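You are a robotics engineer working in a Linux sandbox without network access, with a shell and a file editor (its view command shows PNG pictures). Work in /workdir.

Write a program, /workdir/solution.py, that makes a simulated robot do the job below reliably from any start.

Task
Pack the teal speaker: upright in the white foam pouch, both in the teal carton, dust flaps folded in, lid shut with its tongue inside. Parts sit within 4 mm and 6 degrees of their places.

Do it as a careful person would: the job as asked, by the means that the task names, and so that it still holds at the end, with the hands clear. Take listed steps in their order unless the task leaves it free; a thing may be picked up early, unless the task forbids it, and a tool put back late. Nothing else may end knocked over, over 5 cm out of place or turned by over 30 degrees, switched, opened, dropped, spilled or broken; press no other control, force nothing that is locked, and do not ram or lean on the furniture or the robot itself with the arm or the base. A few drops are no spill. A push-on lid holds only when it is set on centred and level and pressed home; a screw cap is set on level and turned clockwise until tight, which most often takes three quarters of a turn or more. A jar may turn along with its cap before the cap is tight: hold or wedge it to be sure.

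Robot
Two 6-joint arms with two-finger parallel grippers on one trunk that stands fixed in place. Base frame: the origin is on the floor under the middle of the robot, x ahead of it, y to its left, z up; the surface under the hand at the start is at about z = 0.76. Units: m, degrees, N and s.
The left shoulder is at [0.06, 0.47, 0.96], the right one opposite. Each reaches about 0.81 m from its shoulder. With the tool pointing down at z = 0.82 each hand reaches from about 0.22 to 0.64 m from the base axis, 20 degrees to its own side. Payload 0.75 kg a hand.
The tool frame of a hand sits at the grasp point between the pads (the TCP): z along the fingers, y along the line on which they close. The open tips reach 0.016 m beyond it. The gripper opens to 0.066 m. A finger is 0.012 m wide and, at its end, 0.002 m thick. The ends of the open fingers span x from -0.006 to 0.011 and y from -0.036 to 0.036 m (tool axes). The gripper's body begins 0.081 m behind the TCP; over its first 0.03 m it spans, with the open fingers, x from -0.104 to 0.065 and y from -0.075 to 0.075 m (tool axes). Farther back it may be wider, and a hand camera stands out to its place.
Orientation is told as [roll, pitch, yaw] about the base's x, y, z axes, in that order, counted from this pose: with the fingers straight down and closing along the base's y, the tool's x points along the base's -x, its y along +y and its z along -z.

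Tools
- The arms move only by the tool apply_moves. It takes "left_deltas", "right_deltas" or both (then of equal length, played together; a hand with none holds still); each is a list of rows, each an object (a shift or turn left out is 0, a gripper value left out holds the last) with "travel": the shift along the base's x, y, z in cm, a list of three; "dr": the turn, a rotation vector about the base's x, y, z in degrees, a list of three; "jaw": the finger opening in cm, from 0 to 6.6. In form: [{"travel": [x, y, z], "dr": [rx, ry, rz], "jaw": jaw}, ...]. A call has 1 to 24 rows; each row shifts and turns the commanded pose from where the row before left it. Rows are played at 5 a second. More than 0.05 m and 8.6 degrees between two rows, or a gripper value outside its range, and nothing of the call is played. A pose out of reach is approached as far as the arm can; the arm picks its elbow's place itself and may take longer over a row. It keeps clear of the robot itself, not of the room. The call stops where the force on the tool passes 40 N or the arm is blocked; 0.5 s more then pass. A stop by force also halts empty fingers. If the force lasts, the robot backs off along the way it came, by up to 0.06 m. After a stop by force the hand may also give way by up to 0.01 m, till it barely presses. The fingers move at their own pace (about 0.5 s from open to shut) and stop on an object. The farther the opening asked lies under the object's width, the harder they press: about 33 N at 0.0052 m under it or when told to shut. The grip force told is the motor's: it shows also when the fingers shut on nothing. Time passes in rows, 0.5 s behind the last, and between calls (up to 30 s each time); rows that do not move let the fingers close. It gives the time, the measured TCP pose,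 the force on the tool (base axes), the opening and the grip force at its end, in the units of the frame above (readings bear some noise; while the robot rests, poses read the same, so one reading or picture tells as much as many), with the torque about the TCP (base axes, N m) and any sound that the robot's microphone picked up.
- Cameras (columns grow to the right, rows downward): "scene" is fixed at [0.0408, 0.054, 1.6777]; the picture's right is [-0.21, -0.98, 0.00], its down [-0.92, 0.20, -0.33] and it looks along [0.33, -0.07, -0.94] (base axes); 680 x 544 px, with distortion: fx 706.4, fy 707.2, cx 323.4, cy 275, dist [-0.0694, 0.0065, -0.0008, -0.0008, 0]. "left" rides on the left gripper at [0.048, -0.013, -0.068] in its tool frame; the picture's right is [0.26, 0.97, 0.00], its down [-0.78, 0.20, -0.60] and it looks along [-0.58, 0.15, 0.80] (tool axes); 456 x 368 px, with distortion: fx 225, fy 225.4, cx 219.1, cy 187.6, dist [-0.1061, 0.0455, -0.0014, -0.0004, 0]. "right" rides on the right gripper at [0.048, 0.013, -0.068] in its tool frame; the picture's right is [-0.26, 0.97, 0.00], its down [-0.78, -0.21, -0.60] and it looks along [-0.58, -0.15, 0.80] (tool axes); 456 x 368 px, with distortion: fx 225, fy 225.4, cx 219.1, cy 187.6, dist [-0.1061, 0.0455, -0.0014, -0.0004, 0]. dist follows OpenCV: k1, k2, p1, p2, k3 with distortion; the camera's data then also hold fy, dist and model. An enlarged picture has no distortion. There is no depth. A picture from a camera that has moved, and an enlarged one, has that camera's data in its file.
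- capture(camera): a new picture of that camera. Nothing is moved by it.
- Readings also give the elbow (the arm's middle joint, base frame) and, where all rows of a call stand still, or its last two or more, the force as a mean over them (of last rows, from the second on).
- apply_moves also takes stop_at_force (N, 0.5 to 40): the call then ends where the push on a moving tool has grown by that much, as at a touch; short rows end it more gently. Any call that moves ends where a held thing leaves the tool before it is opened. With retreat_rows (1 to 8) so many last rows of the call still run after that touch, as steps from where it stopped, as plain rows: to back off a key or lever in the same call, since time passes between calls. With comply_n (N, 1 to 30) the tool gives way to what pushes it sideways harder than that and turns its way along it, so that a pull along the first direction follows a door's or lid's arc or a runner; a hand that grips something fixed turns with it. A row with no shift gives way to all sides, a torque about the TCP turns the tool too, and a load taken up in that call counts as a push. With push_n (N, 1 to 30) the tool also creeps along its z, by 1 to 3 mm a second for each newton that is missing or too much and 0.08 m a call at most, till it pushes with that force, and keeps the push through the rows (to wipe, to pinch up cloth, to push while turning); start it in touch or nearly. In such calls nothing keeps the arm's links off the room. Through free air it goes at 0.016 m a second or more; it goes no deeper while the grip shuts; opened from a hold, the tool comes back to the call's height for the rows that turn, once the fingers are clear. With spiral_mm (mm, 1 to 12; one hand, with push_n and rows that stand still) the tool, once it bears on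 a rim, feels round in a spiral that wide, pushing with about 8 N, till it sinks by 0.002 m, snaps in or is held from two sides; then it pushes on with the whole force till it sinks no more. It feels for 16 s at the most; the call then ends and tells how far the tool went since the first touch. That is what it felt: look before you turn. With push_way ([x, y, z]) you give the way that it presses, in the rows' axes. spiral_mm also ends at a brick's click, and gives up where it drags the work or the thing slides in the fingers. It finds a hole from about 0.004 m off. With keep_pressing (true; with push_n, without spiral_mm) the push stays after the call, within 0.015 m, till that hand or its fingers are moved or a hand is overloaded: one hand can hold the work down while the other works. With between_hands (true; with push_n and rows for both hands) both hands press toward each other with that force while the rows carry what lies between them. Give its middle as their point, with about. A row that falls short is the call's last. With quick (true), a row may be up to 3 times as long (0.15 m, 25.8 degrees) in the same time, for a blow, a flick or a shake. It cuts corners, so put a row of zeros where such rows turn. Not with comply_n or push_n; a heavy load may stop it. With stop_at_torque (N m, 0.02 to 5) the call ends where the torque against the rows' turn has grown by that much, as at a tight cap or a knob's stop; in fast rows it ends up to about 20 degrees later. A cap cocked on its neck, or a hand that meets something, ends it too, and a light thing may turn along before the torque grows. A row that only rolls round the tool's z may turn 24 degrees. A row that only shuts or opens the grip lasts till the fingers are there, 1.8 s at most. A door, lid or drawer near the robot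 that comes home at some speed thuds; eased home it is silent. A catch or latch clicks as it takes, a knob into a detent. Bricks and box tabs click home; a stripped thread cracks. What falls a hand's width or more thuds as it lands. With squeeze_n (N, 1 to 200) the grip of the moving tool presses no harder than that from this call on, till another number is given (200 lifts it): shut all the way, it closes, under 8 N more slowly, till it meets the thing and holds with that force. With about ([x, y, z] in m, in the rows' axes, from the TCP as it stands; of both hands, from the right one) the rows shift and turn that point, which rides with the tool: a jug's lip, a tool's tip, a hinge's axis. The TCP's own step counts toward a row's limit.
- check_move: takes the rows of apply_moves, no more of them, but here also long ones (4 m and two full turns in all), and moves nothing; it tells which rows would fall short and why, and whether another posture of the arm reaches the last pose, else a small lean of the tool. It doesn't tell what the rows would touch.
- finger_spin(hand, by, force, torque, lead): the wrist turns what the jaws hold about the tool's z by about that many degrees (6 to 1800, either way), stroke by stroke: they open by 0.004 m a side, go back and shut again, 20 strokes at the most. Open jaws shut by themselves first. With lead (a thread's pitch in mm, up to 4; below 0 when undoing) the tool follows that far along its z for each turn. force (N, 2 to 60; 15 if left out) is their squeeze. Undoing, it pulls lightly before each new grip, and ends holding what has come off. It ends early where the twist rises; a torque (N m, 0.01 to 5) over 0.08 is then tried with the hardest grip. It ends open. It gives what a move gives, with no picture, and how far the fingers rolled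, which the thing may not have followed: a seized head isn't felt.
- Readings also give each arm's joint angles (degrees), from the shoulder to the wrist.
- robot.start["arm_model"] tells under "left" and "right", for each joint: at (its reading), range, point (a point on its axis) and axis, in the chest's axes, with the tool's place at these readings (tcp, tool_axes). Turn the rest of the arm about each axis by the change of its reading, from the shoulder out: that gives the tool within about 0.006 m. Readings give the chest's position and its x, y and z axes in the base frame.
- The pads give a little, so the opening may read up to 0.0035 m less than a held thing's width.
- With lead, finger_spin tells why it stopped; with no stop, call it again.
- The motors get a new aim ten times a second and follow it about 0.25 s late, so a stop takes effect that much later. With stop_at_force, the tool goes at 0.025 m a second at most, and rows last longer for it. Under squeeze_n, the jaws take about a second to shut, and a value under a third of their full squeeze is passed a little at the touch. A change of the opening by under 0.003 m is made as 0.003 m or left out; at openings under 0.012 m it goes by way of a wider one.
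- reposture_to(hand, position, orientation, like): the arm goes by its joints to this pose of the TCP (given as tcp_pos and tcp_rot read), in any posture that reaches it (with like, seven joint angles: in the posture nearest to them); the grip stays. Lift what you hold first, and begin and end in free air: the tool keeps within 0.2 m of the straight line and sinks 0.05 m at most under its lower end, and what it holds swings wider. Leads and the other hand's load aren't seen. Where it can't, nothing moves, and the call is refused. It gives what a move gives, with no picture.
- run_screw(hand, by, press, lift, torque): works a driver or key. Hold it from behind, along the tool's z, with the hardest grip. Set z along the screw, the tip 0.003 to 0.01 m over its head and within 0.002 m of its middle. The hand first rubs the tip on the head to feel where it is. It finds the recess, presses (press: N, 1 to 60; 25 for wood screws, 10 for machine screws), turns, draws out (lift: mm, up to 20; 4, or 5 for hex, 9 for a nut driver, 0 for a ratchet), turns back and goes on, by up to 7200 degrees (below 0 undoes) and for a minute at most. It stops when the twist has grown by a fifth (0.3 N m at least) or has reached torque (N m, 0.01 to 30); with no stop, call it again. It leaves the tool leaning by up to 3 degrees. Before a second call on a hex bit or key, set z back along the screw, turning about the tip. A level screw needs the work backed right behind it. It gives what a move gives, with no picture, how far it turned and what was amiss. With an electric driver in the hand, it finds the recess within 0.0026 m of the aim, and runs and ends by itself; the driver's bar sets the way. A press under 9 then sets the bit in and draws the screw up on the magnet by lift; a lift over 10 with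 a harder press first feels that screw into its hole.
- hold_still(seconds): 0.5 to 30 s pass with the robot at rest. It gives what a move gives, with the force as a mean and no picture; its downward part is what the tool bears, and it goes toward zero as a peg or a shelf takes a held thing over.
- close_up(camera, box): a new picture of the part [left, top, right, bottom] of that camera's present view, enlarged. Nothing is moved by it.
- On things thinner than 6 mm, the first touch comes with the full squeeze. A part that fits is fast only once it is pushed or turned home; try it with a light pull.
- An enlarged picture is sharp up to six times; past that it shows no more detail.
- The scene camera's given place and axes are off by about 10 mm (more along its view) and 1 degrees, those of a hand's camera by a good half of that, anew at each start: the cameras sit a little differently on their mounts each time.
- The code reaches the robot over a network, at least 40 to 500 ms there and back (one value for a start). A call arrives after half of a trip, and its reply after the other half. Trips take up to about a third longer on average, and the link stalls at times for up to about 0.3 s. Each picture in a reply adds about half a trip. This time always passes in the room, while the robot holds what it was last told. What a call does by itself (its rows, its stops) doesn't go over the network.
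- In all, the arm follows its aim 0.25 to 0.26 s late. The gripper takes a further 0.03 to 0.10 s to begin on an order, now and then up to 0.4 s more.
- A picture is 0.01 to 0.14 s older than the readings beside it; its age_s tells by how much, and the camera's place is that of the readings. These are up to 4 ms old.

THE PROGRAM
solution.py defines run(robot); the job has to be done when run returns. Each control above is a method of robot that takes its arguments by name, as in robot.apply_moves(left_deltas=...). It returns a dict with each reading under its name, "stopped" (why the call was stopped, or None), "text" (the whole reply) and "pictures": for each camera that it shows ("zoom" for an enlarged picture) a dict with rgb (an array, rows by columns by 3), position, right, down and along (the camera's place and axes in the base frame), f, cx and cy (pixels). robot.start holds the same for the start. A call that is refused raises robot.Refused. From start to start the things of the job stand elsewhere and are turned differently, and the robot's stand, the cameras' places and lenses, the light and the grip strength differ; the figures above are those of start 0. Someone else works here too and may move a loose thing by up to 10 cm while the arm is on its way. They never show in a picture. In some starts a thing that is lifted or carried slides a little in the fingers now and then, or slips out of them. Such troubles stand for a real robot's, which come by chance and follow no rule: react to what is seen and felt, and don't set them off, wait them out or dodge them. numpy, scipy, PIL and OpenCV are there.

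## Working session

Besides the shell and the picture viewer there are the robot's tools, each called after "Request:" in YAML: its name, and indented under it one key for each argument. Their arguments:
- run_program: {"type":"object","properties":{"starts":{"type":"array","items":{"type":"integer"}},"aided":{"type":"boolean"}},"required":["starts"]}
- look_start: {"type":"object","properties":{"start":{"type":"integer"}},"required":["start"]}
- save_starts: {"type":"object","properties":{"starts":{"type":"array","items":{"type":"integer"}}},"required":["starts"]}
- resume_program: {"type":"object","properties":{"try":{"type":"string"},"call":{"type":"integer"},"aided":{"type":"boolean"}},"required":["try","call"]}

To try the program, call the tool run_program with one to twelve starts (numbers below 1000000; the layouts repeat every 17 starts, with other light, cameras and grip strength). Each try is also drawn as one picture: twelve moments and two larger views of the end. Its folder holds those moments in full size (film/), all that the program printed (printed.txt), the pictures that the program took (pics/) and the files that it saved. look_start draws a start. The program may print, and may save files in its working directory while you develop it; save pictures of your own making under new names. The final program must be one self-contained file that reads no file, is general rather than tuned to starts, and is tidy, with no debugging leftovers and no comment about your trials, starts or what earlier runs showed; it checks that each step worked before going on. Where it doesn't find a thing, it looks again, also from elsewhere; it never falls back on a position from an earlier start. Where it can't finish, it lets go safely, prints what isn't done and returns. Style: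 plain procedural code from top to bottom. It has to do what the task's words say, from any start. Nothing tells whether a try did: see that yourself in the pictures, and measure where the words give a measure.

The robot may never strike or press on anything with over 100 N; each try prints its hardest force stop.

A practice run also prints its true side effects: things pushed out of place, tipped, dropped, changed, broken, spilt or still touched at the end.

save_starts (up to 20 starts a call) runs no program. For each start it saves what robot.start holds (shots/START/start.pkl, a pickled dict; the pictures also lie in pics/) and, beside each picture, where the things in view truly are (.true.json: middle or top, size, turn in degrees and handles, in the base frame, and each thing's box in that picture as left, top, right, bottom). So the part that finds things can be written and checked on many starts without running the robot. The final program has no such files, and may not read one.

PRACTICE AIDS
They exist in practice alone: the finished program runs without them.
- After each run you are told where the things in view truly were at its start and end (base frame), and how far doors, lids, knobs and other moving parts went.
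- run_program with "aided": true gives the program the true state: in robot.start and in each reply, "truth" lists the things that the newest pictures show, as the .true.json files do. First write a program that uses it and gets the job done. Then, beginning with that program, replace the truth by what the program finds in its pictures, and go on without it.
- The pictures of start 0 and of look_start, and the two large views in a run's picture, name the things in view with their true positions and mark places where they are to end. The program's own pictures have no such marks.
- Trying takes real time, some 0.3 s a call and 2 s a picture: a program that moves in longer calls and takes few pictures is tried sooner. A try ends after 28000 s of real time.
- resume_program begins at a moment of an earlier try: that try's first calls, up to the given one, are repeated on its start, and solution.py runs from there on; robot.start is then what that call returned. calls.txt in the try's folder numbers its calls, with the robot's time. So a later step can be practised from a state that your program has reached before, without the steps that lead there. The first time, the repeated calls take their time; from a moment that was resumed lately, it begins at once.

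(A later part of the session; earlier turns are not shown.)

Request:
run_program:
  starts: [38,39,40,41,44,45,46,47,48,49]
  aided: true

```text
start 38: the program ran to its end; ended at 437 s after 234 calls; force stops 0; side effects: none; picture: runs/057_start38/film.png
truly, at the start (base frame, m): teal carton middle [0.448, 0.146, 0.819], turned 41.0 degrees; white foam pouch middle [0.443, -0.04, 0.805], turned 119.0 degrees; teal speaker middle [0.398, -0.178, 0.808], turned 163.0 degrees; right teal dust flap middle [0.398, 0.1, 0.889], turned to 132.0 degrees (shut 0.0, open 90.0); tongue of the teal carton middle [0.5, 0.087, 0.926], turned to 100.0 degrees (shut 90.0, open 0.0); teal carton lid middle [0.487, 0.102, 0.899], turned to 140.1 degrees (shut 0.0, open 90.0); left teal dust flap middle [0.499, 0.189, 0.889], turned to 132.0 degrees (shut 0.0, open 90.0); power key middle [0.662, -0.114, 0.846], slid to -0.0 (shut 0.0, open 0.002); volume knob middle [0.663, -0.087, 0.85], turned to 60.0 degrees (shut 0.0, open 120.0); volume knob middle [0.654, 0.033, 0.85], turned to 60.0 degrees (shut 0.0, open 120.0); volume knob middle [0.665, -0.207, 0.85], turned to 60.0 degrees (shut 0.0, open 120.0); carrying strap middle [0.655, -0.156, 0.809], turned to -0.0 degrees (shut 0.0, open 180.0); power key middle [0.657, 0.006, 0.846], slid to -0.0 (shut 0.0, open 0.002); power key middle [0.667, -0.234, 0.846], slid to -0.0 (shut 0.0, open 0.002); portable speaker middle [0.66, -0.112, 0.802], turned -96.0 degrees; carrying strap middle [0.658, -0.036, 0.809], turned to -0.0 degrees (shut 0.0, open 180.0)
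truly, at the end (base frame, m): teal carton middle [0.41, 0.149, 0.819], turned 5.0 degrees; white foam pouch middle [0.409, 0.152, 0.809], turned 5.0 degrees; teal speaker middle [0.408, 0.152, 0.816], turned 5.0 degrees; check scale tare button middle [0.374, -0.485, 0.779], slid to -0.0 (shut 0.0, open 0.002); check scale middle [0.46, -0.43, 0.769], turned -90.0 degrees; tongue of the teal carton middle [0.407, 0.181, 0.871], turned to 88.7 degrees (shut 90.0, open 0.0); right teal dust flap middle [0.372, 0.144, 0.877], turned to 0.8 degrees (shut 0.0, open 90.0); teal carton lid middle [0.41, 0.148, 0.879], turned to 0.9 degrees (shut 0.0, open 90.0); left teal dust flap middle [0.449, 0.151, 0.877], turned to 0.8 degrees (shut 0.0, open 90.0)
truly, parts that move: right teal dust flap turns from 0 (shut) to 90 (open) degrees: 132 at the start, -0 to 132 on the way, 0.8 at the end; tongue of the teal carton turns from 90 (shut) to 0 (open) degrees: 100 at the start, 15.7 to 110 on the way, 88.7 at the end; teal carton lid turns from 0 (shut) to 90 (open) degrees: 140.1 at the start, -0 to 144.3 on the way, 0.9 at the end; left teal dust flap turns from 0 (shut) to 90 (open) degrees: 132 at the start, -0 to 132 on the way, 0.8 at the end; power key slides from 0 (shut) to 2 (open) mm: -0 at the start, -0 to -0 on the way, -0 at the end; volume knob turns from 0 (shut) to 120 (open) degrees: 60 at the start, 60 to 60 on the way, 60 at the end; volume knob turns from 0 (shut) to 120 (open) degrees: 60 at the start, 60 to 60 on the way, 60 at the end; volume knob turns from 0 (shut) to 120 (open) degrees: 60 at the start, 60 to 60 on the way, 60 at the end

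start 39: the program ran to its end; ended at 419 s after 192 calls; force stops 0; side effects: none; picture: runs/057_start39/film.png
truly, at the start (base frame, m): teal carton middle [0.398, 0.143, 0.819], turned 32.0 degrees; white foam pouch middle [0.481, -0.149, 0.805], turned -92.0 degrees; teal speaker middle [0.348, -0.042, 0.808], turned 95.0 degrees; right teal dust flap middle [0.342, 0.106, 0.889], turned to 132.0 degrees (shut 0.0, open 90.0); tongue of the teal carton middle [0.44, 0.076, 0.926], turned to 100.0 degrees (shut 90.0, open 0.0); teal carton lid middle [0.429, 0.092, 0.899], turned to 140.1 degrees (shut 0.0, open 90.0); left teal dust flap middle [0.456, 0.177, 0.889], turned to 132.0 degrees (shut 0.0, open 90.0); volume knob middle [0.604, 0.083, 0.85], turned to 60.0 degrees (shut 0.0, open 120.0); power key middle [0.607, 0.056, 0.846], slid to -0.0 (shut 0.0, open 0.002); left dust flap middle [0.673, 0.156, 0.894], turned to 90.0 degrees (shut 0.0, open 90.0); tuck flap middle [0.703, 0.212, 0.952], turned to 12.0 degrees (shut 90.0, open 0.0); right dust flap middle [0.671, 0.268, 0.894], turned to 90.0 degrees (shut 0.0, open 90.0); portable speaker middle [0.605, 0.058, 0.802], turned -86.0 degrees; carton lid middle [0.705, 0.212, 0.911], turned to 90.0 degrees (shut 0.0, open 90.0); carrying strap middle [0.608, 0.014, 0.809], turned to -0.0 degrees (shut 0.0, open 180.0); volume knob middle [0.613, -0.037, 0.85], turned to 60.0 degrees (shut 0.0, open 120.0)
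truly, at the end (base frame, m): teal carton middle [0.362, 0.14, 0.819], turned 5.0 degrees; white foam pouch middle [0.361, 0.14, 0.809], turned 6.0 degrees; teal speaker middle [0.357, 0.141, 0.816], turned 6.0 degrees; check scale tare button middle [0.324, -0.435, 0.779], slid to -0.0 (shut 0.0, open 0.002); check scale middle [0.41, -0.38, 0.769], turned -90.0 degrees; tongue of the teal carton middle [0.359, 0.173, 0.872], turned to 89.0 degrees (shut 90.0, open 0.0); teal carton lid middle [0.362, 0.139, 0.879], turned to 1.2 degrees (shut 0.0, open 90.0); right teal dust flap middle [0.323, 0.135, 0.877], turned to 0.8 degrees (shut 0.0, open 90.0); left teal dust flap middle [0.4, 0.142, 0.877], turned to 0.8 degrees (shut 0.0, open 90.0); scrap of tape middle [0.633, 0.473, 0.76], turned -48.0 degrees
truly, parts that move: right teal dust flap turns from 0 (shut) to 90 (open) degrees: 132 at the start, -0 to 132.1 on the way, 0.8 at the end; tongue of the teal carton turns from 90 (shut) to 0 (open) degrees: 100 at the start, 15.9 to 110 on the way, 89 at the end; teal carton lid turns from 0 (shut) to 90 (open) degrees: 140.1 at the start, -0 to 144.4 on the way, 1.2 at the end; left teal dust flap turns from 0 (shut) to 90 (open) degrees: 132 at the start, -0 to 132 on the way, 0.8 at the end; volume knob turns from 0 (shut) to 120 (open) degrees: 60 at the start, 60 to 60 on the way, 60 at the end; power key slides from 0 (shut) to 2 (open) mm: -0 at the start, -0 to -0 on the way, -0 at the end; left dust flap turns from 0 (shut) to 90 (open) degrees: 90 at the start, 90 to 90 on the way, 90 at the end; tuck flap turns from 90 (shut) to 0 (open) degrees: 12 at the start, 12 to 12 on the way, 12 at the end

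start 40: the program ran to its end; ended at 373 s after 193 calls; force stops 0; side effects: none; picture: runs/057_start40/film.png
truly, at the start (base frame, m): teal carton middle [0.413, 0.133, 0.819], turned 36.0 degrees; white foam pouch middle [0.498, -0.176, 0.805], turned 42.0 degrees; teal speaker middle [0.349, -0.092, 0.808], turned -30.0 degrees; right teal dust flap middle [0.359, 0.092, 0.889], turned to 132.0 degrees (shut 0.0, open 90.0); tongue of the teal carton middle [0.459, 0.069, 0.926], turned to 100.0 degrees (shut 90.0, open 0.0); teal carton lid middle [0.448, 0.085, 0.899], turned to 140.1 degrees (shut 0.0, open 90.0); left teal dust flap middle [0.468, 0.171, 0.889], turned to 132.0 degrees (shut 0.0, open 90.0); volume knob middle [0.613, -0.137, 0.85], turned to 60.0 degrees (shut 0.0, open 120.0); power key middle [0.612, -0.164, 0.846], slid to -0.0 (shut 0.0, open 0.002); power key middle [0.607, -0.044, 0.846], slid to -0.0 (shut 0.0, open 0.002); volume knob middle [0.604, -0.017, 0.85], turned to 60.0 degrees (shut 0.0, open 120.0); carrying strap middle [0.605, -0.206, 0.809], turned to -0.0 degrees (shut 0.0, open 180.0); carrying strap middle [0.608, -0.086, 0.809], turned to -0.0 degrees (shut 0.0, open 180.0); volume knob middle [0.615, -0.257, 0.85], turned to 60.0 degrees (shut 0.0, open 120.0); portable speaker middle [0.61, -0.162, 0.802], turned -96.0 degrees; portable speaker middle [0.605, -0.042, 0.802], turned -86.0 degrees
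truly, at the end (base frame, m): teal carton middle [0.358, 0.14, 0.819], turned 6.0 degrees; white foam pouch middle [0.358, 0.139, 0.809], turned 5.0 degrees; teal speaker middle [0.36, 0.139, 0.816], turned 6.0 degrees; check scale tare button middle [0.324, -0.535, 0.779], slid to -0.0 (shut 0.0, open 0.002); check scale middle [0.41, -0.48, 0.769], turned -90.0 degrees; tongue of the teal carton middle [0.355, 0.172, 0.872], turned to 89.0 degrees (shut 90.0, open 0.0); teal carton lid middle [0.358, 0.138, 0.879], turned to 1.2 degrees (shut 0.0, open 90.0); right teal dust flap middle [0.32, 0.134, 0.877], turned to 0.8 degrees (shut 0.0, open 90.0); left teal dust flap middle [0.397, 0.141, 0.877], turned to 0.8 degrees (shut 0.0, open 90.0); power key middle [0.617, -0.284, 0.846], slid to -0.0 (shut 0.0, open 0.002); volume knob middle [0.615, -0.257, 0.85], turned to 60.0 degrees (shut 0.0, open 120.0)
truly, parts that move: right teal dust flap turns from 0 (shut) to 90 (open) degrees: 132 at the start, -0 to 132 on the way, 0.8 at the end; tongue of the teal carton turns from 90 (shut) to 0 (open) degrees: 100 at the start, 15.8 to 109.3 on the way, 89 at the end; teal carton lid turns from 0 (shut) to 90 (open) degrees: 140.1 at the start, -0 to 144.5 on the way, 1.2 at the end; left teal dust flap turns from 0 (shut) to 90 (open) degrees: 132 at the start, -0 to 132 on the way, 0.8 at the end; volume knob turns from 0 (shut) to 120 (open) degrees: 60 at the start, 60 to 60 on the way, 60 at the end; power key slides from 0 (shut) to 2 (open) mm: -0 at the start, -0 to -0 on the way, -0 at the end; volume knob turns from 0 (shut) to 120 (open) degrees: 60 at the start, 60 to 60 on the way, 60 at the end; carrying strap turns from 0 (shut) to 180 (open) degrees: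 -0 at the start, -0 to -0 on the way, -0 at the end

start 41: the program ran to its end; ended at 407 s after 201 calls; force stops 0; side effects: none; picture: runs/057_start41/film.png
truly, at the start (base frame, m): teal carton middle [0.346, 0.106, 0.819], turned -17.0 degrees; white foam pouch middle [0.45, -0.015, 0.805], turned 85.0 degrees; teal speaker middle [0.278, -0.084, 0.808], turned 126.0 degrees; tongue of the teal carton middle [0.322, 0.031, 0.926], turned to 100.0 degrees (shut 90.0, open 0.0); teal carton lid middle [0.328, 0.05, 0.899], turned to 140.1 degrees (shut 0.0, open 90.0); right teal dust flap middle [0.281, 0.125, 0.889], turned to 132.0 degrees (shut 0.0, open 90.0); left teal dust flap middle [0.41, 0.084, 0.889], turned to 132.0 degrees (shut 0.0, open 90.0); power key middle [0.557, -0.044, 0.846], slid to -0.0 (shut 0.0, open 0.002); volume knob middle [0.554, -0.017, 0.85], turned to 60.0 degrees (shut 0.0, open 120.0); volume knob middle [0.563, -0.137, 0.85], turned to 60.0 degrees (shut 0.0, open 120.0); power key middle [0.562, -0.164, 0.846], slid to -0.0 (shut 0.0, open 0.002); carrying strap middle [0.558, -0.086, 0.809], turned to -0.0 degrees (shut 0.0, open 180.0); portable speaker middle [0.555, -0.041, 0.802], turned -86.0 degrees; portable speaker middle [0.56, -0.161, 0.802], turned -96.0 degrees; volume knob middle [0.565, -0.257, 0.85], turned to 60.0 degrees (shut 0.0, open 120.0); left dust flap middle [0.623, 0.056, 0.894], turned to 90.0 degrees (shut 0.0, open 90.0)
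truly, at the end (base frame, m): teal carton middle [0.347, 0.137, 0.819], turned 6.0 degrees; white foam pouch middle [0.347, 0.139, 0.809], turned -175.0 degrees; teal speaker middle [0.344, 0.138, 0.816], turned -175.0 degrees; check scale tare button middle [0.274, -0.535, 0.779], slid to -0.0 (shut 0.0, open 0.002); check scale middle [0.36, -0.48, 0.769], turned -90.0 degrees; tongue of the teal carton middle [0.344, 0.169, 0.87], turned to 87.8 degrees (shut 90.0, open 0.0); teal carton lid middle [0.348, 0.135, 0.878], turned to 0.0 degrees (shut 0.0, open 90.0); right teal dust flap middle [0.309, 0.131, 0.877], turned to 0.6 degrees (shut 0.0, open 90.0); left teal dust flap middle [0.386, 0.139, 0.877], turned to 0.6 degrees (shut 0.0, open 90.0); portable speaker middle [0.565, -0.281, 0.802], turned -87.0 degrees; scrap of tape middle [0.583, 0.373, 0.76], turned -48.0 degrees
truly, parts that move: tongue of the teal carton turns from 90 (shut) to 0 (open) degrees: 100 at the start, 18.1 to 100 on the way, 87.8 at the end; teal carton lid turns from 0 (shut) to 90 (open) degrees: 140.1 at the start, -0 to 144.2 on the way, 0 at the end; right teal dust flap turns from 0 (shut) to 90 (open) degrees: 132 at the start, -0 to 132.1 on the way, 0.6 at the end; left teal dust flap turns from 0 (shut) to 90 (open) degrees: 132 at the start, -0 to 132 on the way, 0.6 at the end; power key slides from 0 (shut) to 2 (open) mm: -0 at the start, -0 to -0 on the way, -0 at the end; volume knob turns from 0 (shut) to 120 (open) degrees: 60 at the start, 60 to 60 on the way, 60 at the end; volume knob turns from 0 (shut) to 120 (open) degrees: 60 at the start, 60 to 60 on the way, 60 at the end; carrying strap turns from 0 (shut) to 180 (open) degrees: -0 at the start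, -0 to -0 on the way, -0 at the end

start 44: the program ran to its end; ended at 465 s after 221 calls; force stops 0; side effects: none; picture: runs/057_start44/film.png
truly, at the start (base frame, m): teal carton middle [0.384, 0.16, 0.819], turned 148.0 degrees; white foam pouch middle [0.464, -0.063, 0.805], turned -117.0 degrees; teal speaker middle [0.34, -0.131, 0.808], turned -51.0 degrees; tongue of the teal carton middle [0.426, 0.228, 0.926], turned to 100.0 degrees (shut 90.0, open 0.0); teal carton lid middle [0.416, 0.211, 0.899], turned to 140.1 degrees (shut 0.0, open 90.0); left teal dust flap middle [0.328, 0.197, 0.889], turned to 132.0 degrees (shut 0.0, open 90.0); right teal dust flap middle [0.442, 0.126, 0.889], turned to 132.0 degrees (shut 0.0, open 90.0); volume knob middle [0.604, 0.083, 0.85], turned to 60.0 degrees (shut 0.0, open 120.0); right dust flap middle [0.671, 0.268, 0.894], turned to 90.0 degrees (shut 0.0, open 90.0); left dust flap middle [0.673, 0.156, 0.894], turned to 90.0 degrees (shut 0.0, open 90.0); tuck flap middle [0.703, 0.213, 0.952], turned to 12.0 degrees (shut 90.0, open 0.0); power key middle [0.607, 0.056, 0.846], slid to -0.0 (shut 0.0, open 0.002); power key middle [0.612, -0.064, 0.846], slid to -0.0 (shut 0.0, open 0.002); carton lid middle [0.705, 0.213, 0.911], turned to 90.0 degrees (shut 0.0, open 90.0); volume knob middle [0.613, -0.037, 0.85], turned to 60.0 degrees (shut 0.0, open 120.0); volume knob middle [0.615, -0.157, 0.85], turned to 60.0 degrees (shut 0.0, open 120.0)
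truly, at the end (base frame, m): teal carton middle [0.343, 0.131, 0.819], turned 4.0 degrees; white foam pouch middle [0.342, 0.131, 0.809], turned 4.0 degrees; check scale tare button middle [0.324, -0.435, 0.779], slid to -0.0 (shut 0.0, open 0.002); check scale middle [0.41, -0.38, 0.769], turned -90.0 degrees; tongue of the teal carton middle [0.341, 0.163, 0.871], turned to 88.3 degrees (shut 90.0, open 0.0); teal carton lid middle [0.343, 0.129, 0.879], turned to 0.5 degrees (shut 0.0, open 90.0); right teal dust flap middle [0.305, 0.126, 0.877], turned to 0.7 degrees (shut 0.0, open 90.0); left teal dust flap middle [0.382, 0.131, 0.877], turned to 0.7 degrees (shut 0.0, open 90.0)
truly, parts that move: tongue of the teal carton turns from 90 (shut) to 0 (open) degrees: 100 at the start, 16.5 to 110 on the way, 88.3 at the end; teal carton lid turns from 0 (shut) to 90 (open) degrees: 140.1 at the start, -0 to 143.4 on the way, 0.5 at the end; left teal dust flap turns from 0 (shut) to 90 (open) degrees: 132 at the start, -0 to 132 on the way, 0.7 at the end; right teal dust flap turns from 0 (shut) to 90 (open) degrees: 132 at the start, -0 to 132.1 on the way, 0.7 at the end; volume knob turns from 0 (shut) to 120 (open) degrees: 60 at the start, 60 to 60 on the way, 60 at the end; right dust flap turns from 0 (shut) to 90 (open) degrees: 90 at the start, 90 to 90 on the way, 90 at the end; left dust flap turns from 0 (shut) to 90 (open) degrees: 90 at the start, 90 to 90 on the way, 90 at the end; tuck flap turns from 90 (shut) to 0 (open) degrees: 12 at the start, 12 to 12 on the way, 12 at the end

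start 45: the program ran to its end; ended at 396 s after 188 calls; force stops 0; side effects: none; picture: runs/057_start45/film.png
truly, at the start (base frame, m): teal carton middle [0.426, 0.09, 0.819], turned -166.0 degrees; white foam pouch middle [0.447, -0.029, 0.805], turned 14.0 degrees; teal speaker middle [0.293, -0.138, 0.808], turned 122.0 degrees; tongue of the teal carton middle [0.408, 0.167, 0.926], turned to 100.0 degrees (shut 90.0, open 0.0); teal carton lid middle [0.412, 0.148, 0.899], turned to 140.1 degrees (shut 0.0, open 90.0); left teal dust flap middle [0.361, 0.076, 0.889], turned to 132.0 degrees (shut 0.0, open 90.0); right teal dust flap middle [0.491, 0.108, 0.889], turned to 132.0 degrees (shut 0.0, open 90.0); right dust flap middle [0.621, 0.218, 0.894], turned to 90.0 degrees (shut 0.0, open 90.0); power key middle [0.562, -0.114, 0.846], slid to -0.0 (shut 0.0, open 0.002); volume knob middle [0.563, -0.087, 0.85], turned to 60.0 degrees (shut 0.0, open 120.0); tuck flap middle [0.653, 0.163, 0.952], turned to 12.0 degrees (shut 90.0, open 0.0); volume knob middle [0.565, -0.207, 0.85], turned to 60.0 degrees (shut 0.0, open 120.0); left dust flap middle [0.623, 0.106, 0.894], turned to 90.0 degrees (shut 0.0, open 90.0); volume knob middle [0.554, 0.033, 0.85], turned to 60.0 degrees (shut 0.0, open 120.0); power key middle [0.567, -0.234, 0.846], slid to -0.0 (shut 0.0, open 0.002); carrying strap middle [0.555, -0.156, 0.809], turned to -0.0 degrees (shut 0.0, open 180.0)
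truly, at the end (base frame, m): teal carton middle [0.348, 0.137, 0.819], turned 7.0 degrees; white foam pouch middle [0.348, 0.137, 0.809], turned -173.0 degrees; check scale tare button middle [0.274, -0.485, 0.779], slid to -0.0 (shut 0.0, open 0.002); check scale middle [0.36, -0.43, 0.769], turned -90.0 degrees; tongue of the teal carton middle [0.345, 0.169, 0.87], turned to 87.8 degrees (shut 90.0, open 0.0); teal carton lid middle [0.348, 0.135, 0.878], turned to 0.0 degrees (shut 0.0, open 90.0); right teal dust flap middle [0.31, 0.13, 0.877], turned to 0.6 degrees (shut 0.0, open 90.0); left teal dust flap middle [0.387, 0.139, 0.877], turned to 0.6 degrees (shut 0.0, open 90.0); scrap of tape middle [0.583, 0.423, 0.76], turned -48.0 degrees; carrying strap middle [0.567, -0.276, 0.809], turned to -0.0 degrees (shut 0.0, open 180.0); power key middle [0.567, -0.234, 0.846], slid to -0.0 (shut 0.0, open 0.002); volume knob middle [0.565, -0.207, 0.85], turned to 60.0 degrees (shut 0.0, open 120.0)
truly, parts that move: tongue of the teal carton turns from 90 (shut) to 0 (open) degrees: 100 at the start, 16.3 to 100 on the way, 87.8 at the end; teal carton lid turns from 0 (shut) to 90 (open) degrees: 140.1 at the start, -0 to 147.6 on the way, 0 at the end; left teal dust flap turns from 0 (shut) to 90 (open) degrees: 132 at the start, -0 to 132.1 on the way, 0.6 at the end; right teal dust flap turns from 0 (shut) to 90 (open) degrees: 132 at the start, -0 to 132.1 on the way, 0.6 at the end; right dust flap turns from 0 (shut) to 90 (open) degrees: 90 at the start, 90 to 90 on the way, 90 at the end; power key slides from 0 (shut) to 2 (open) mm: -0 at the start, -0 to -0 on the way, -0 at the end; volume knob turns from 0 (shut) to 120 (open) degrees: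 60 at the start, 60 to 60 on the way, 60 at the end; tuck flap turns from 90 (shut) to 0 (open) degrees: 12 at the start, 12 to 12 on the way, 12 at the end

start 46: the program ran to its end; ended at 418 s after 206 calls; force stops 0; side effects: none; picture: runs/057_start46/film.png
truly, at the start (base frame, m): teal carton middle [0.428, 0.175, 0.819], turned 22.0 degrees; white foam pouch middle [0.323, 0.024, 0.805], turned -114.0 degrees; teal speaker middle [0.308, -0.187, 0.808], turned 155.0 degrees; right teal dust flap middle [0.366, 0.149, 0.889], turned to 132.0 degrees (shut 0.0, open 90.0); tongue of the teal carton middle [0.457, 0.101, 0.926], turned to 100.0 degrees (shut 90.0, open 0.0); teal carton lid middle [0.45, 0.12, 0.899], turned to 140.1 degrees (shut 0.0, open 90.0); left teal dust flap middle [0.491, 0.198, 0.889], turned to 132.0 degrees (shut 0.0, open 90.0); power key middle [0.562, -0.114, 0.846], slid to -0.0 (shut 0.0, open 0.002); volume knob middle [0.563, -0.087, 0.85], turned to 60.0 degrees (shut 0.0, open 120.0); volume knob middle [0.565, -0.207, 0.85], turned to 60.0 degrees (shut 0.0, open 120.0); carrying strap middle [0.555, -0.156, 0.809], turned to -0.0 degrees (shut 0.0, open 180.0); power key middle [0.557, 0.006, 0.846], slid to -0.0 (shut 0.0, open 0.002); portable speaker middle [0.56, -0.111, 0.802], turned -96.0 degrees; power key middle [0.567, -0.234, 0.846], slid to -0.0 (shut 0.0, open 0.002); right dust flap middle [0.621, 0.218, 0.894], turned to 90.0 degrees (shut 0.0, open 90.0); carrying strap middle [0.558, -0.036, 0.809], turned to -0.0 degrees (shut 0.0, open 180.0)
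truly, at the end (base frame, m): teal carton middle [0.357, 0.135, 0.819], turned 5.0 degrees; white foam pouch middle [0.357, 0.136, 0.809], turned 4.0 degrees; check scale tare button middle [0.274, -0.485, 0.779], slid to -0.0 (shut 0.0, open 0.002); check scale middle [0.36, -0.43, 0.769], turned -90.0 degrees; tongue of the teal carton middle [0.354, 0.167, 0.87], turned to 87.8 degrees (shut 90.0, open 0.0); scrap of tape middle [0.583, 0.423, 0.76], turned -48.0 degrees; teal carton lid middle [0.357, 0.133, 0.878], turned to 0.0 degrees (shut 0.0, open 90.0); right teal dust flap middle [0.319, 0.13, 0.877], turned to 0.6 degrees (shut 0.0, open 90.0); left teal dust flap middle [0.396, 0.136, 0.877], turned to 0.6 degrees (shut 0.0, open 90.0); portable speaker middle [0.565, -0.231, 0.802], turned -87.0 degrees
truly, parts that move: right teal dust flap turns from 0 (shut) to 90 (open) degrees: 132 at the start, -0 to 132.1 on the way, 0.6 at the end; tongue of the teal carton turns from 90 (shut) to 0 (open) degrees: 100 at the start, 16.8 to 100.1 on the way, 87.8 at the end; teal carton lid turns from 0 (shut) to 90 (open) degrees: 140.1 at the start, -0 to 144.2 on the way, 0 at the end; left teal dust flap turns from 0 (shut) to 90 (open) degrees: 132 at the start, -0 to 132.2 on the way, 0.6 at the end; power key slides from 0 (shut) to 2 (open) mm: -0 at the start, -0 to -0 on the way, -0 at the end; volume knob turns from 0 (shut) to 120 (open) degrees: 60 at the start, 60 to 60 on the way, 60 at the end; volume knob turns from 0 (shut) to 120 (open) degrees: 60 at the start, 60 to 60 on the way, 60 at the end; carrying strap turns from 0 (shut) to 180 (open) degrees: -0 at the start, -0 to -0 on the way, -0 at the end

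start 47: the program ran to its end; ended at 406 s after 210 calls; force stops 0; side effects: none; picture: runs/057_start47/film.png
truly, at the start (base frame, m): teal carton middle [0.477, 0.134, 0.819], turned 161.0 degrees; white foam pouch middle [0.449, -0.034, 0.805], turned 101.0 degrees; teal speaker middle [0.426, -0.157, 0.808], turned -71.0 degrees; left teal dust flap middle [0.414, 0.158, 0.889], turned to 132.0 degrees (shut 0.0, open 90.0); tongue of the teal carton middle [0.503, 0.209, 0.926], turned to 100.0 degrees (shut 90.0, open 0.0); teal carton lid middle [0.497, 0.191, 0.899], turned to 140.1 degrees (shut 0.0, open 90.0); right teal dust flap middle [0.541, 0.114, 0.889], turned to 132.0 degrees (shut 0.0, open 90.0); power key middle [0.662, -0.114, 0.846], slid to -0.0 (shut 0.0, open 0.002); volume knob middle [0.663, -0.087, 0.85], turned to 60.0 degrees (shut 0.0, open 120.0); volume knob middle [0.665, -0.207, 0.85], turned to 60.0 degrees (shut 0.0, open 120.0); carrying strap middle [0.655, -0.156, 0.809], turned to -0.0 degrees (shut 0.0, open 180.0); power key middle [0.657, 0.006, 0.846], slid to -0.0 (shut 0.0, open 0.002); power key middle [0.667, -0.234, 0.846], slid to -0.0 (shut 0.0, open 0.002); portable speaker middle [0.66, -0.111, 0.802], turned -96.0 degrees; volume knob middle [0.654, 0.033, 0.85], turned to 60.0 degrees (shut 0.0, open 120.0); carrying strap middle [0.658, -0.036, 0.809], turned to -0.0 degrees (shut 0.0, open 180.0)
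truly, at the end (base frame, m): teal carton middle [0.389, 0.139, 0.819], turned 6.0 degrees; white foam pouch middle [0.389, 0.14, 0.809], turned 6.0 degrees; teal speaker middle [0.389, 0.139, 0.816], turned -175.0 degrees; check scale tare button middle [0.374, -0.485, 0.779], slid to -0.0 (shut 0.0, open 0.002); check scale middle [0.46, -0.43, 0.769], turned -90.0 degrees; tongue of the teal carton middle [0.386, 0.171, 0.87], turned to 87.8 degrees (shut 90.0, open 0.0); right teal dust flap middle [0.351, 0.133, 0.877], turned to 0.6 degrees (shut 0.0, open 90.0); teal carton lid middle [0.389, 0.137, 0.878], turned to 0.0 degrees (shut 0.0, open 90.0); left teal dust flap middle [0.427, 0.141, 0.877], turned to 0.6 degrees (shut 0.0, open 90.0)
truly, parts that move: left teal dust flap turns from 0 (shut) to 90 (open) degrees: 132 at the start, -0 to 132.3 on the way, 0.6 at the end; tongue of the teal carton turns from 90 (shut) to 0 (open) degrees: 100 at the start, 15.8 to 110 on the way, 87.8 at the end; teal carton lid turns from 0 (shut) to 90 (open) degrees: 140.1 at the start, -0 to 144.2 on the way, 0 at the end; right teal dust flap turns from 0 (shut) to 90 (open) degrees: 132 at the start, -0 to 132 on the way, 0.6 at the end; power key slides from 0 (shut) to 2 (open) mm: -0 at the start, -0 to -0 on the way, -0 at the end; volume knob turns from 0 (shut) to 120 (open) degrees: 60 at the start, 60 to 60 on the way, 60 at the end; volume knob turns from 0 (shut) to 120 (open) degrees: 60 at the start, 60 to 60 on the way, 60 at the end; carrying strap turns from 0 (shut) to 180 (open) degrees: -0 at the start, -0 to -0 on the way, -0 at the end

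start 48: the program ran to its end; ended at 425 s after 191 calls; force stops 0; side effects: none; picture: runs/057_start48/film.png
truly, at the start (base frame, m): teal carton middle [0.411, 0.157, 0.819], turned 137.0 degrees; white foam pouch middle [0.357, -0.178, 0.805], turned -40.0 degrees; teal speaker middle [0.408, 0.031, 0.808], turned -144.0 degrees; left teal dust flap middle [0.363, 0.204, 0.889], turned to 132.0 degrees (shut 0.0, open 90.0); tongue of the teal carton middle [0.465, 0.215, 0.926], turned to 100.0 degrees (shut 90.0, open 0.0); teal carton lid middle [0.452, 0.2, 0.899], turned to 140.1 degrees (shut 0.0, open 90.0); right teal dust flap middle [0.461, 0.112, 0.889], turned to 132.0 degrees (shut 0.0, open 90.0); volume knob middle [0.604, 0.083, 0.85], turned to 60.0 degrees (shut 0.0, open 120.0); power key middle [0.607, 0.056, 0.846], slid to -0.0 (shut 0.0, open 0.002); left dust flap middle [0.673, 0.156, 0.894], turned to 90.0 degrees (shut 0.0, open 90.0); power key middle [0.612, -0.064, 0.846], slid to -0.0 (shut 0.0, open 0.002); volume knob middle [0.613, -0.037, 0.85], turned to 60.0 degrees (shut 0.0, open 120.0); tuck flap middle [0.703, 0.212, 0.952], turned to 12.0 degrees (shut 90.0, open 0.0); volume knob middle [0.615, -0.157, 0.85], turned to 60.0 degrees (shut 0.0, open 120.0); right dust flap middle [0.671, 0.268, 0.894], turned to 90.0 degrees (shut 0.0, open 90.0); portable speaker middle [0.605, 0.058, 0.802], turned -86.0 degrees
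truly, at the end (base frame, m): teal carton middle [0.357, 0.126, 0.819], turned 4.0 degrees; white foam pouch middle [0.358, 0.126, 0.809], turned -176.0 degrees; teal speaker middle [0.358, 0.127, 0.816], turned 4.0 degrees; check scale tare button middle [0.324, -0.435, 0.779], slid to -0.0 (shut 0.0, open 0.002); check scale middle [0.41, -0.38, 0.769], turned -90.0 degrees; tongue of the teal carton middle [0.354, 0.158, 0.871], turned to 88.1 degrees (shut 90.0, open 0.0); teal carton lid middle [0.357, 0.125, 0.878], turned to 0.3 degrees (shut 0.0, open 90.0); right teal dust flap middle [0.318, 0.122, 0.877], turned to 0.7 degrees (shut 0.0, open 90.0); left teal dust flap middle [0.395, 0.127, 0.877], turned to 0.7 degrees (shut 0.0, open 90.0); scrap of tape middle [0.633, 0.473, 0.76], turned -48.0 degrees
truly, parts that move: left teal dust flap turns from 0 (shut) to 90 (open) degrees: 132 at the start, -0 to 132 on the way, 0.7 at the end; tongue of the teal carton turns from 90 (shut) to 0 (open) degrees: 100 at the start, 16.5 to 110 on the way, 88.1 at the end; teal carton lid turns from 0 (shut) to 90 (open) degrees: 140.1 at the start, -0 to 143.1 on the way, 0.3 at the end; right teal dust flap turns from 0 (shut) to 90 (open) degrees: 132 at the start, -0 to 132.1 on the way, 0.7 at the end; volume knob turns from 0 (shut) to 120 (open) degrees: 60 at the start, 60 to 60 on the way, 60 at the end; power key slides from 0 (shut) to 2 (open) mm: -0 at the start, -0 to -0 on the way, -0 at the end; left dust flap turns from 0 (shut) to 90 (open) degrees: 90 at the start, 90 to 90 on the way, 90 at the end; volume knob turns from 0 (shut) to 120 (open) degrees: 60 at the start, 60 to 60 on the way, 60 at the end

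start 49: the program ran to its end; ended at 423 s after 201 calls; force stops 0; side effects: none; picture: runs/057_start49/film.png
truly, at the start (base frame, m): teal carton middle [0.471, 0.104, 0.819], turned -85.0 degrees; white foam pouch middle [0.407, -0.079, 0.805], turned 153.0 degrees; teal speaker middle [0.516, -0.052, 0.808], turned 100.0 degrees; tongue of the teal carton middle [0.392, 0.098, 0.926], turned to 100.0 degrees (shut 90.0, open 0.0); teal carton lid middle [0.412, 0.1, 0.899], turned to 140.1 degrees (shut 0.0, open 90.0); right teal dust flap middle [0.464, 0.171, 0.889], turned to 132.0 degrees (shut 0.0, open 90.0); left teal dust flap middle [0.475, 0.037, 0.889], turned to 132.0 degrees (shut 0.0, open 90.0); volume knob middle [0.615, -0.157, 0.85], turned to 60.0 degrees (shut 0.0, open 120.0); power key middle [0.617, -0.184, 0.846], slid to -0.0 (shut 0.0, open 0.002); volume knob middle [0.604, 0.083, 0.85], turned to 60.0 degrees (shut 0.0, open 120.0); power key middle [0.607, 0.056, 0.846], slid to -0.0 (shut 0.0, open 0.002); check scale middle [0.41, -0.38, 0.769], turned -90.0 degrees; power key middle [0.612, -0.064, 0.846], slid to -0.0 (shut 0.0, open 0.002); carrying strap middle [0.605, -0.106, 0.809], turned to -0.0 degrees (shut 0.0, open 180.0); portable speaker middle [0.615, -0.182, 0.802], turned -87.0 degrees; carrying strap middle [0.617, -0.226, 0.809], turned to -0.0 degrees (shut 0.0, open 180.0)
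truly, at the end (base frame, m): teal carton middle [0.346, 0.129, 0.819], turned 6.0 degrees; white foam pouch middle [0.347, 0.129, 0.809], turned -175.0 degrees; check scale tare button middle [0.324, -0.435, 0.779], slid to -0.0 (shut 0.0, open 0.002); check scale middle [0.41, -0.38, 0.769], turned -90.0 degrees; tongue of the teal carton middle [0.342, 0.161, 0.872], turned to 89.4 degrees (shut 90.0, open 0.0); teal carton lid middle [0.346, 0.127, 0.879], turned to 1.7 degrees (shut 0.0, open 90.0); right teal dust flap middle [0.307, 0.123, 0.877], turned to 0.9 degrees (shut 0.0, open 90.0); left teal dust flap middle [0.384, 0.13, 0.877], turned to 0.9 degrees (shut 0.0, open 90.0); scrap of tape middle [0.633, 0.473, 0.76], turned -48.0 degrees
truly, parts that move: tongue of the teal carton turns from 90 (shut) to 0 (open) degrees: 100 at the start, 16.2 to 110 on the way, 89.4 at the end; teal carton lid turns from 0 (shut) to 90 (open) degrees: 140.1 at the start, -0 to 145.9 on the way, 1.7 at the end; right teal dust flap turns from 0 (shut) to 90 (open) degrees: 132 at the start, -0 to 132.1 on the way, 0.9 at the end; left teal dust flap turns from 0 (shut) to 90 (open) degrees: 132 at the start, -0 to 132 on the way, 0.9 at the end; volume knob turns from 0 (shut) to 120 (open) degrees: 60 at the start, 60 to 60 on the way, 60 at the end; power key slides from 0 (shut) to 2 (open) mm: -0 at the start, -0 to -0 on the way, -0 at the end; volume knob turns from 0 (shut) to 120 (open) degrees: 60 at the start, 60 to 60 on the way, 60 at the end; carrying strap turns from 0 (shut) to 180 (open) degrees: -0 at the start, -0 to -0 on the way, -0 at the end
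```

```bash
cd /workdir; ls; ls dev; ls runs 2>/dev/null | tail -30
```

```text
__pycache__
dev
main.py
pics
runs
shots
solution.py
src
start0
__pycache__
ba.py
build.sh
dbg.py
drop_an.py
ed.py
exp.py
f.sh
find_test.py
fing.py
fing2.py
fing3.py
form_eval.py
form_test.py
kin.py
lib.py
lid.sh
main_042.py
main_053.py
main_054.py
main_055.py
main_057.py
main_old.py
mock.py
mock_sol.py
mont.py
mv_an.py
off.py
plan_rand.py
plan_test.py
probe_an.py
rel_an.py
seat_test.py
show.sh
sol_dbg.py
sol_fold1.py
src_old
sum.py
t1.py
topview.py
tuck2.py
tuck_an.py
vis.py
053_start30
053_start32
054_start23
054_start24
054_start25
054_start26
054_start27
054_start28
054_start31
054_start33
055_start34
055_start35
055_start36
055_start37
055_start42
055_start43
056_start35
056_start36
056_start37
056_start43
057_start38
057_start39
057_start40
057_start41
057_start44
057_start45
057_start46
057_start47
057_start48
057_start49
```

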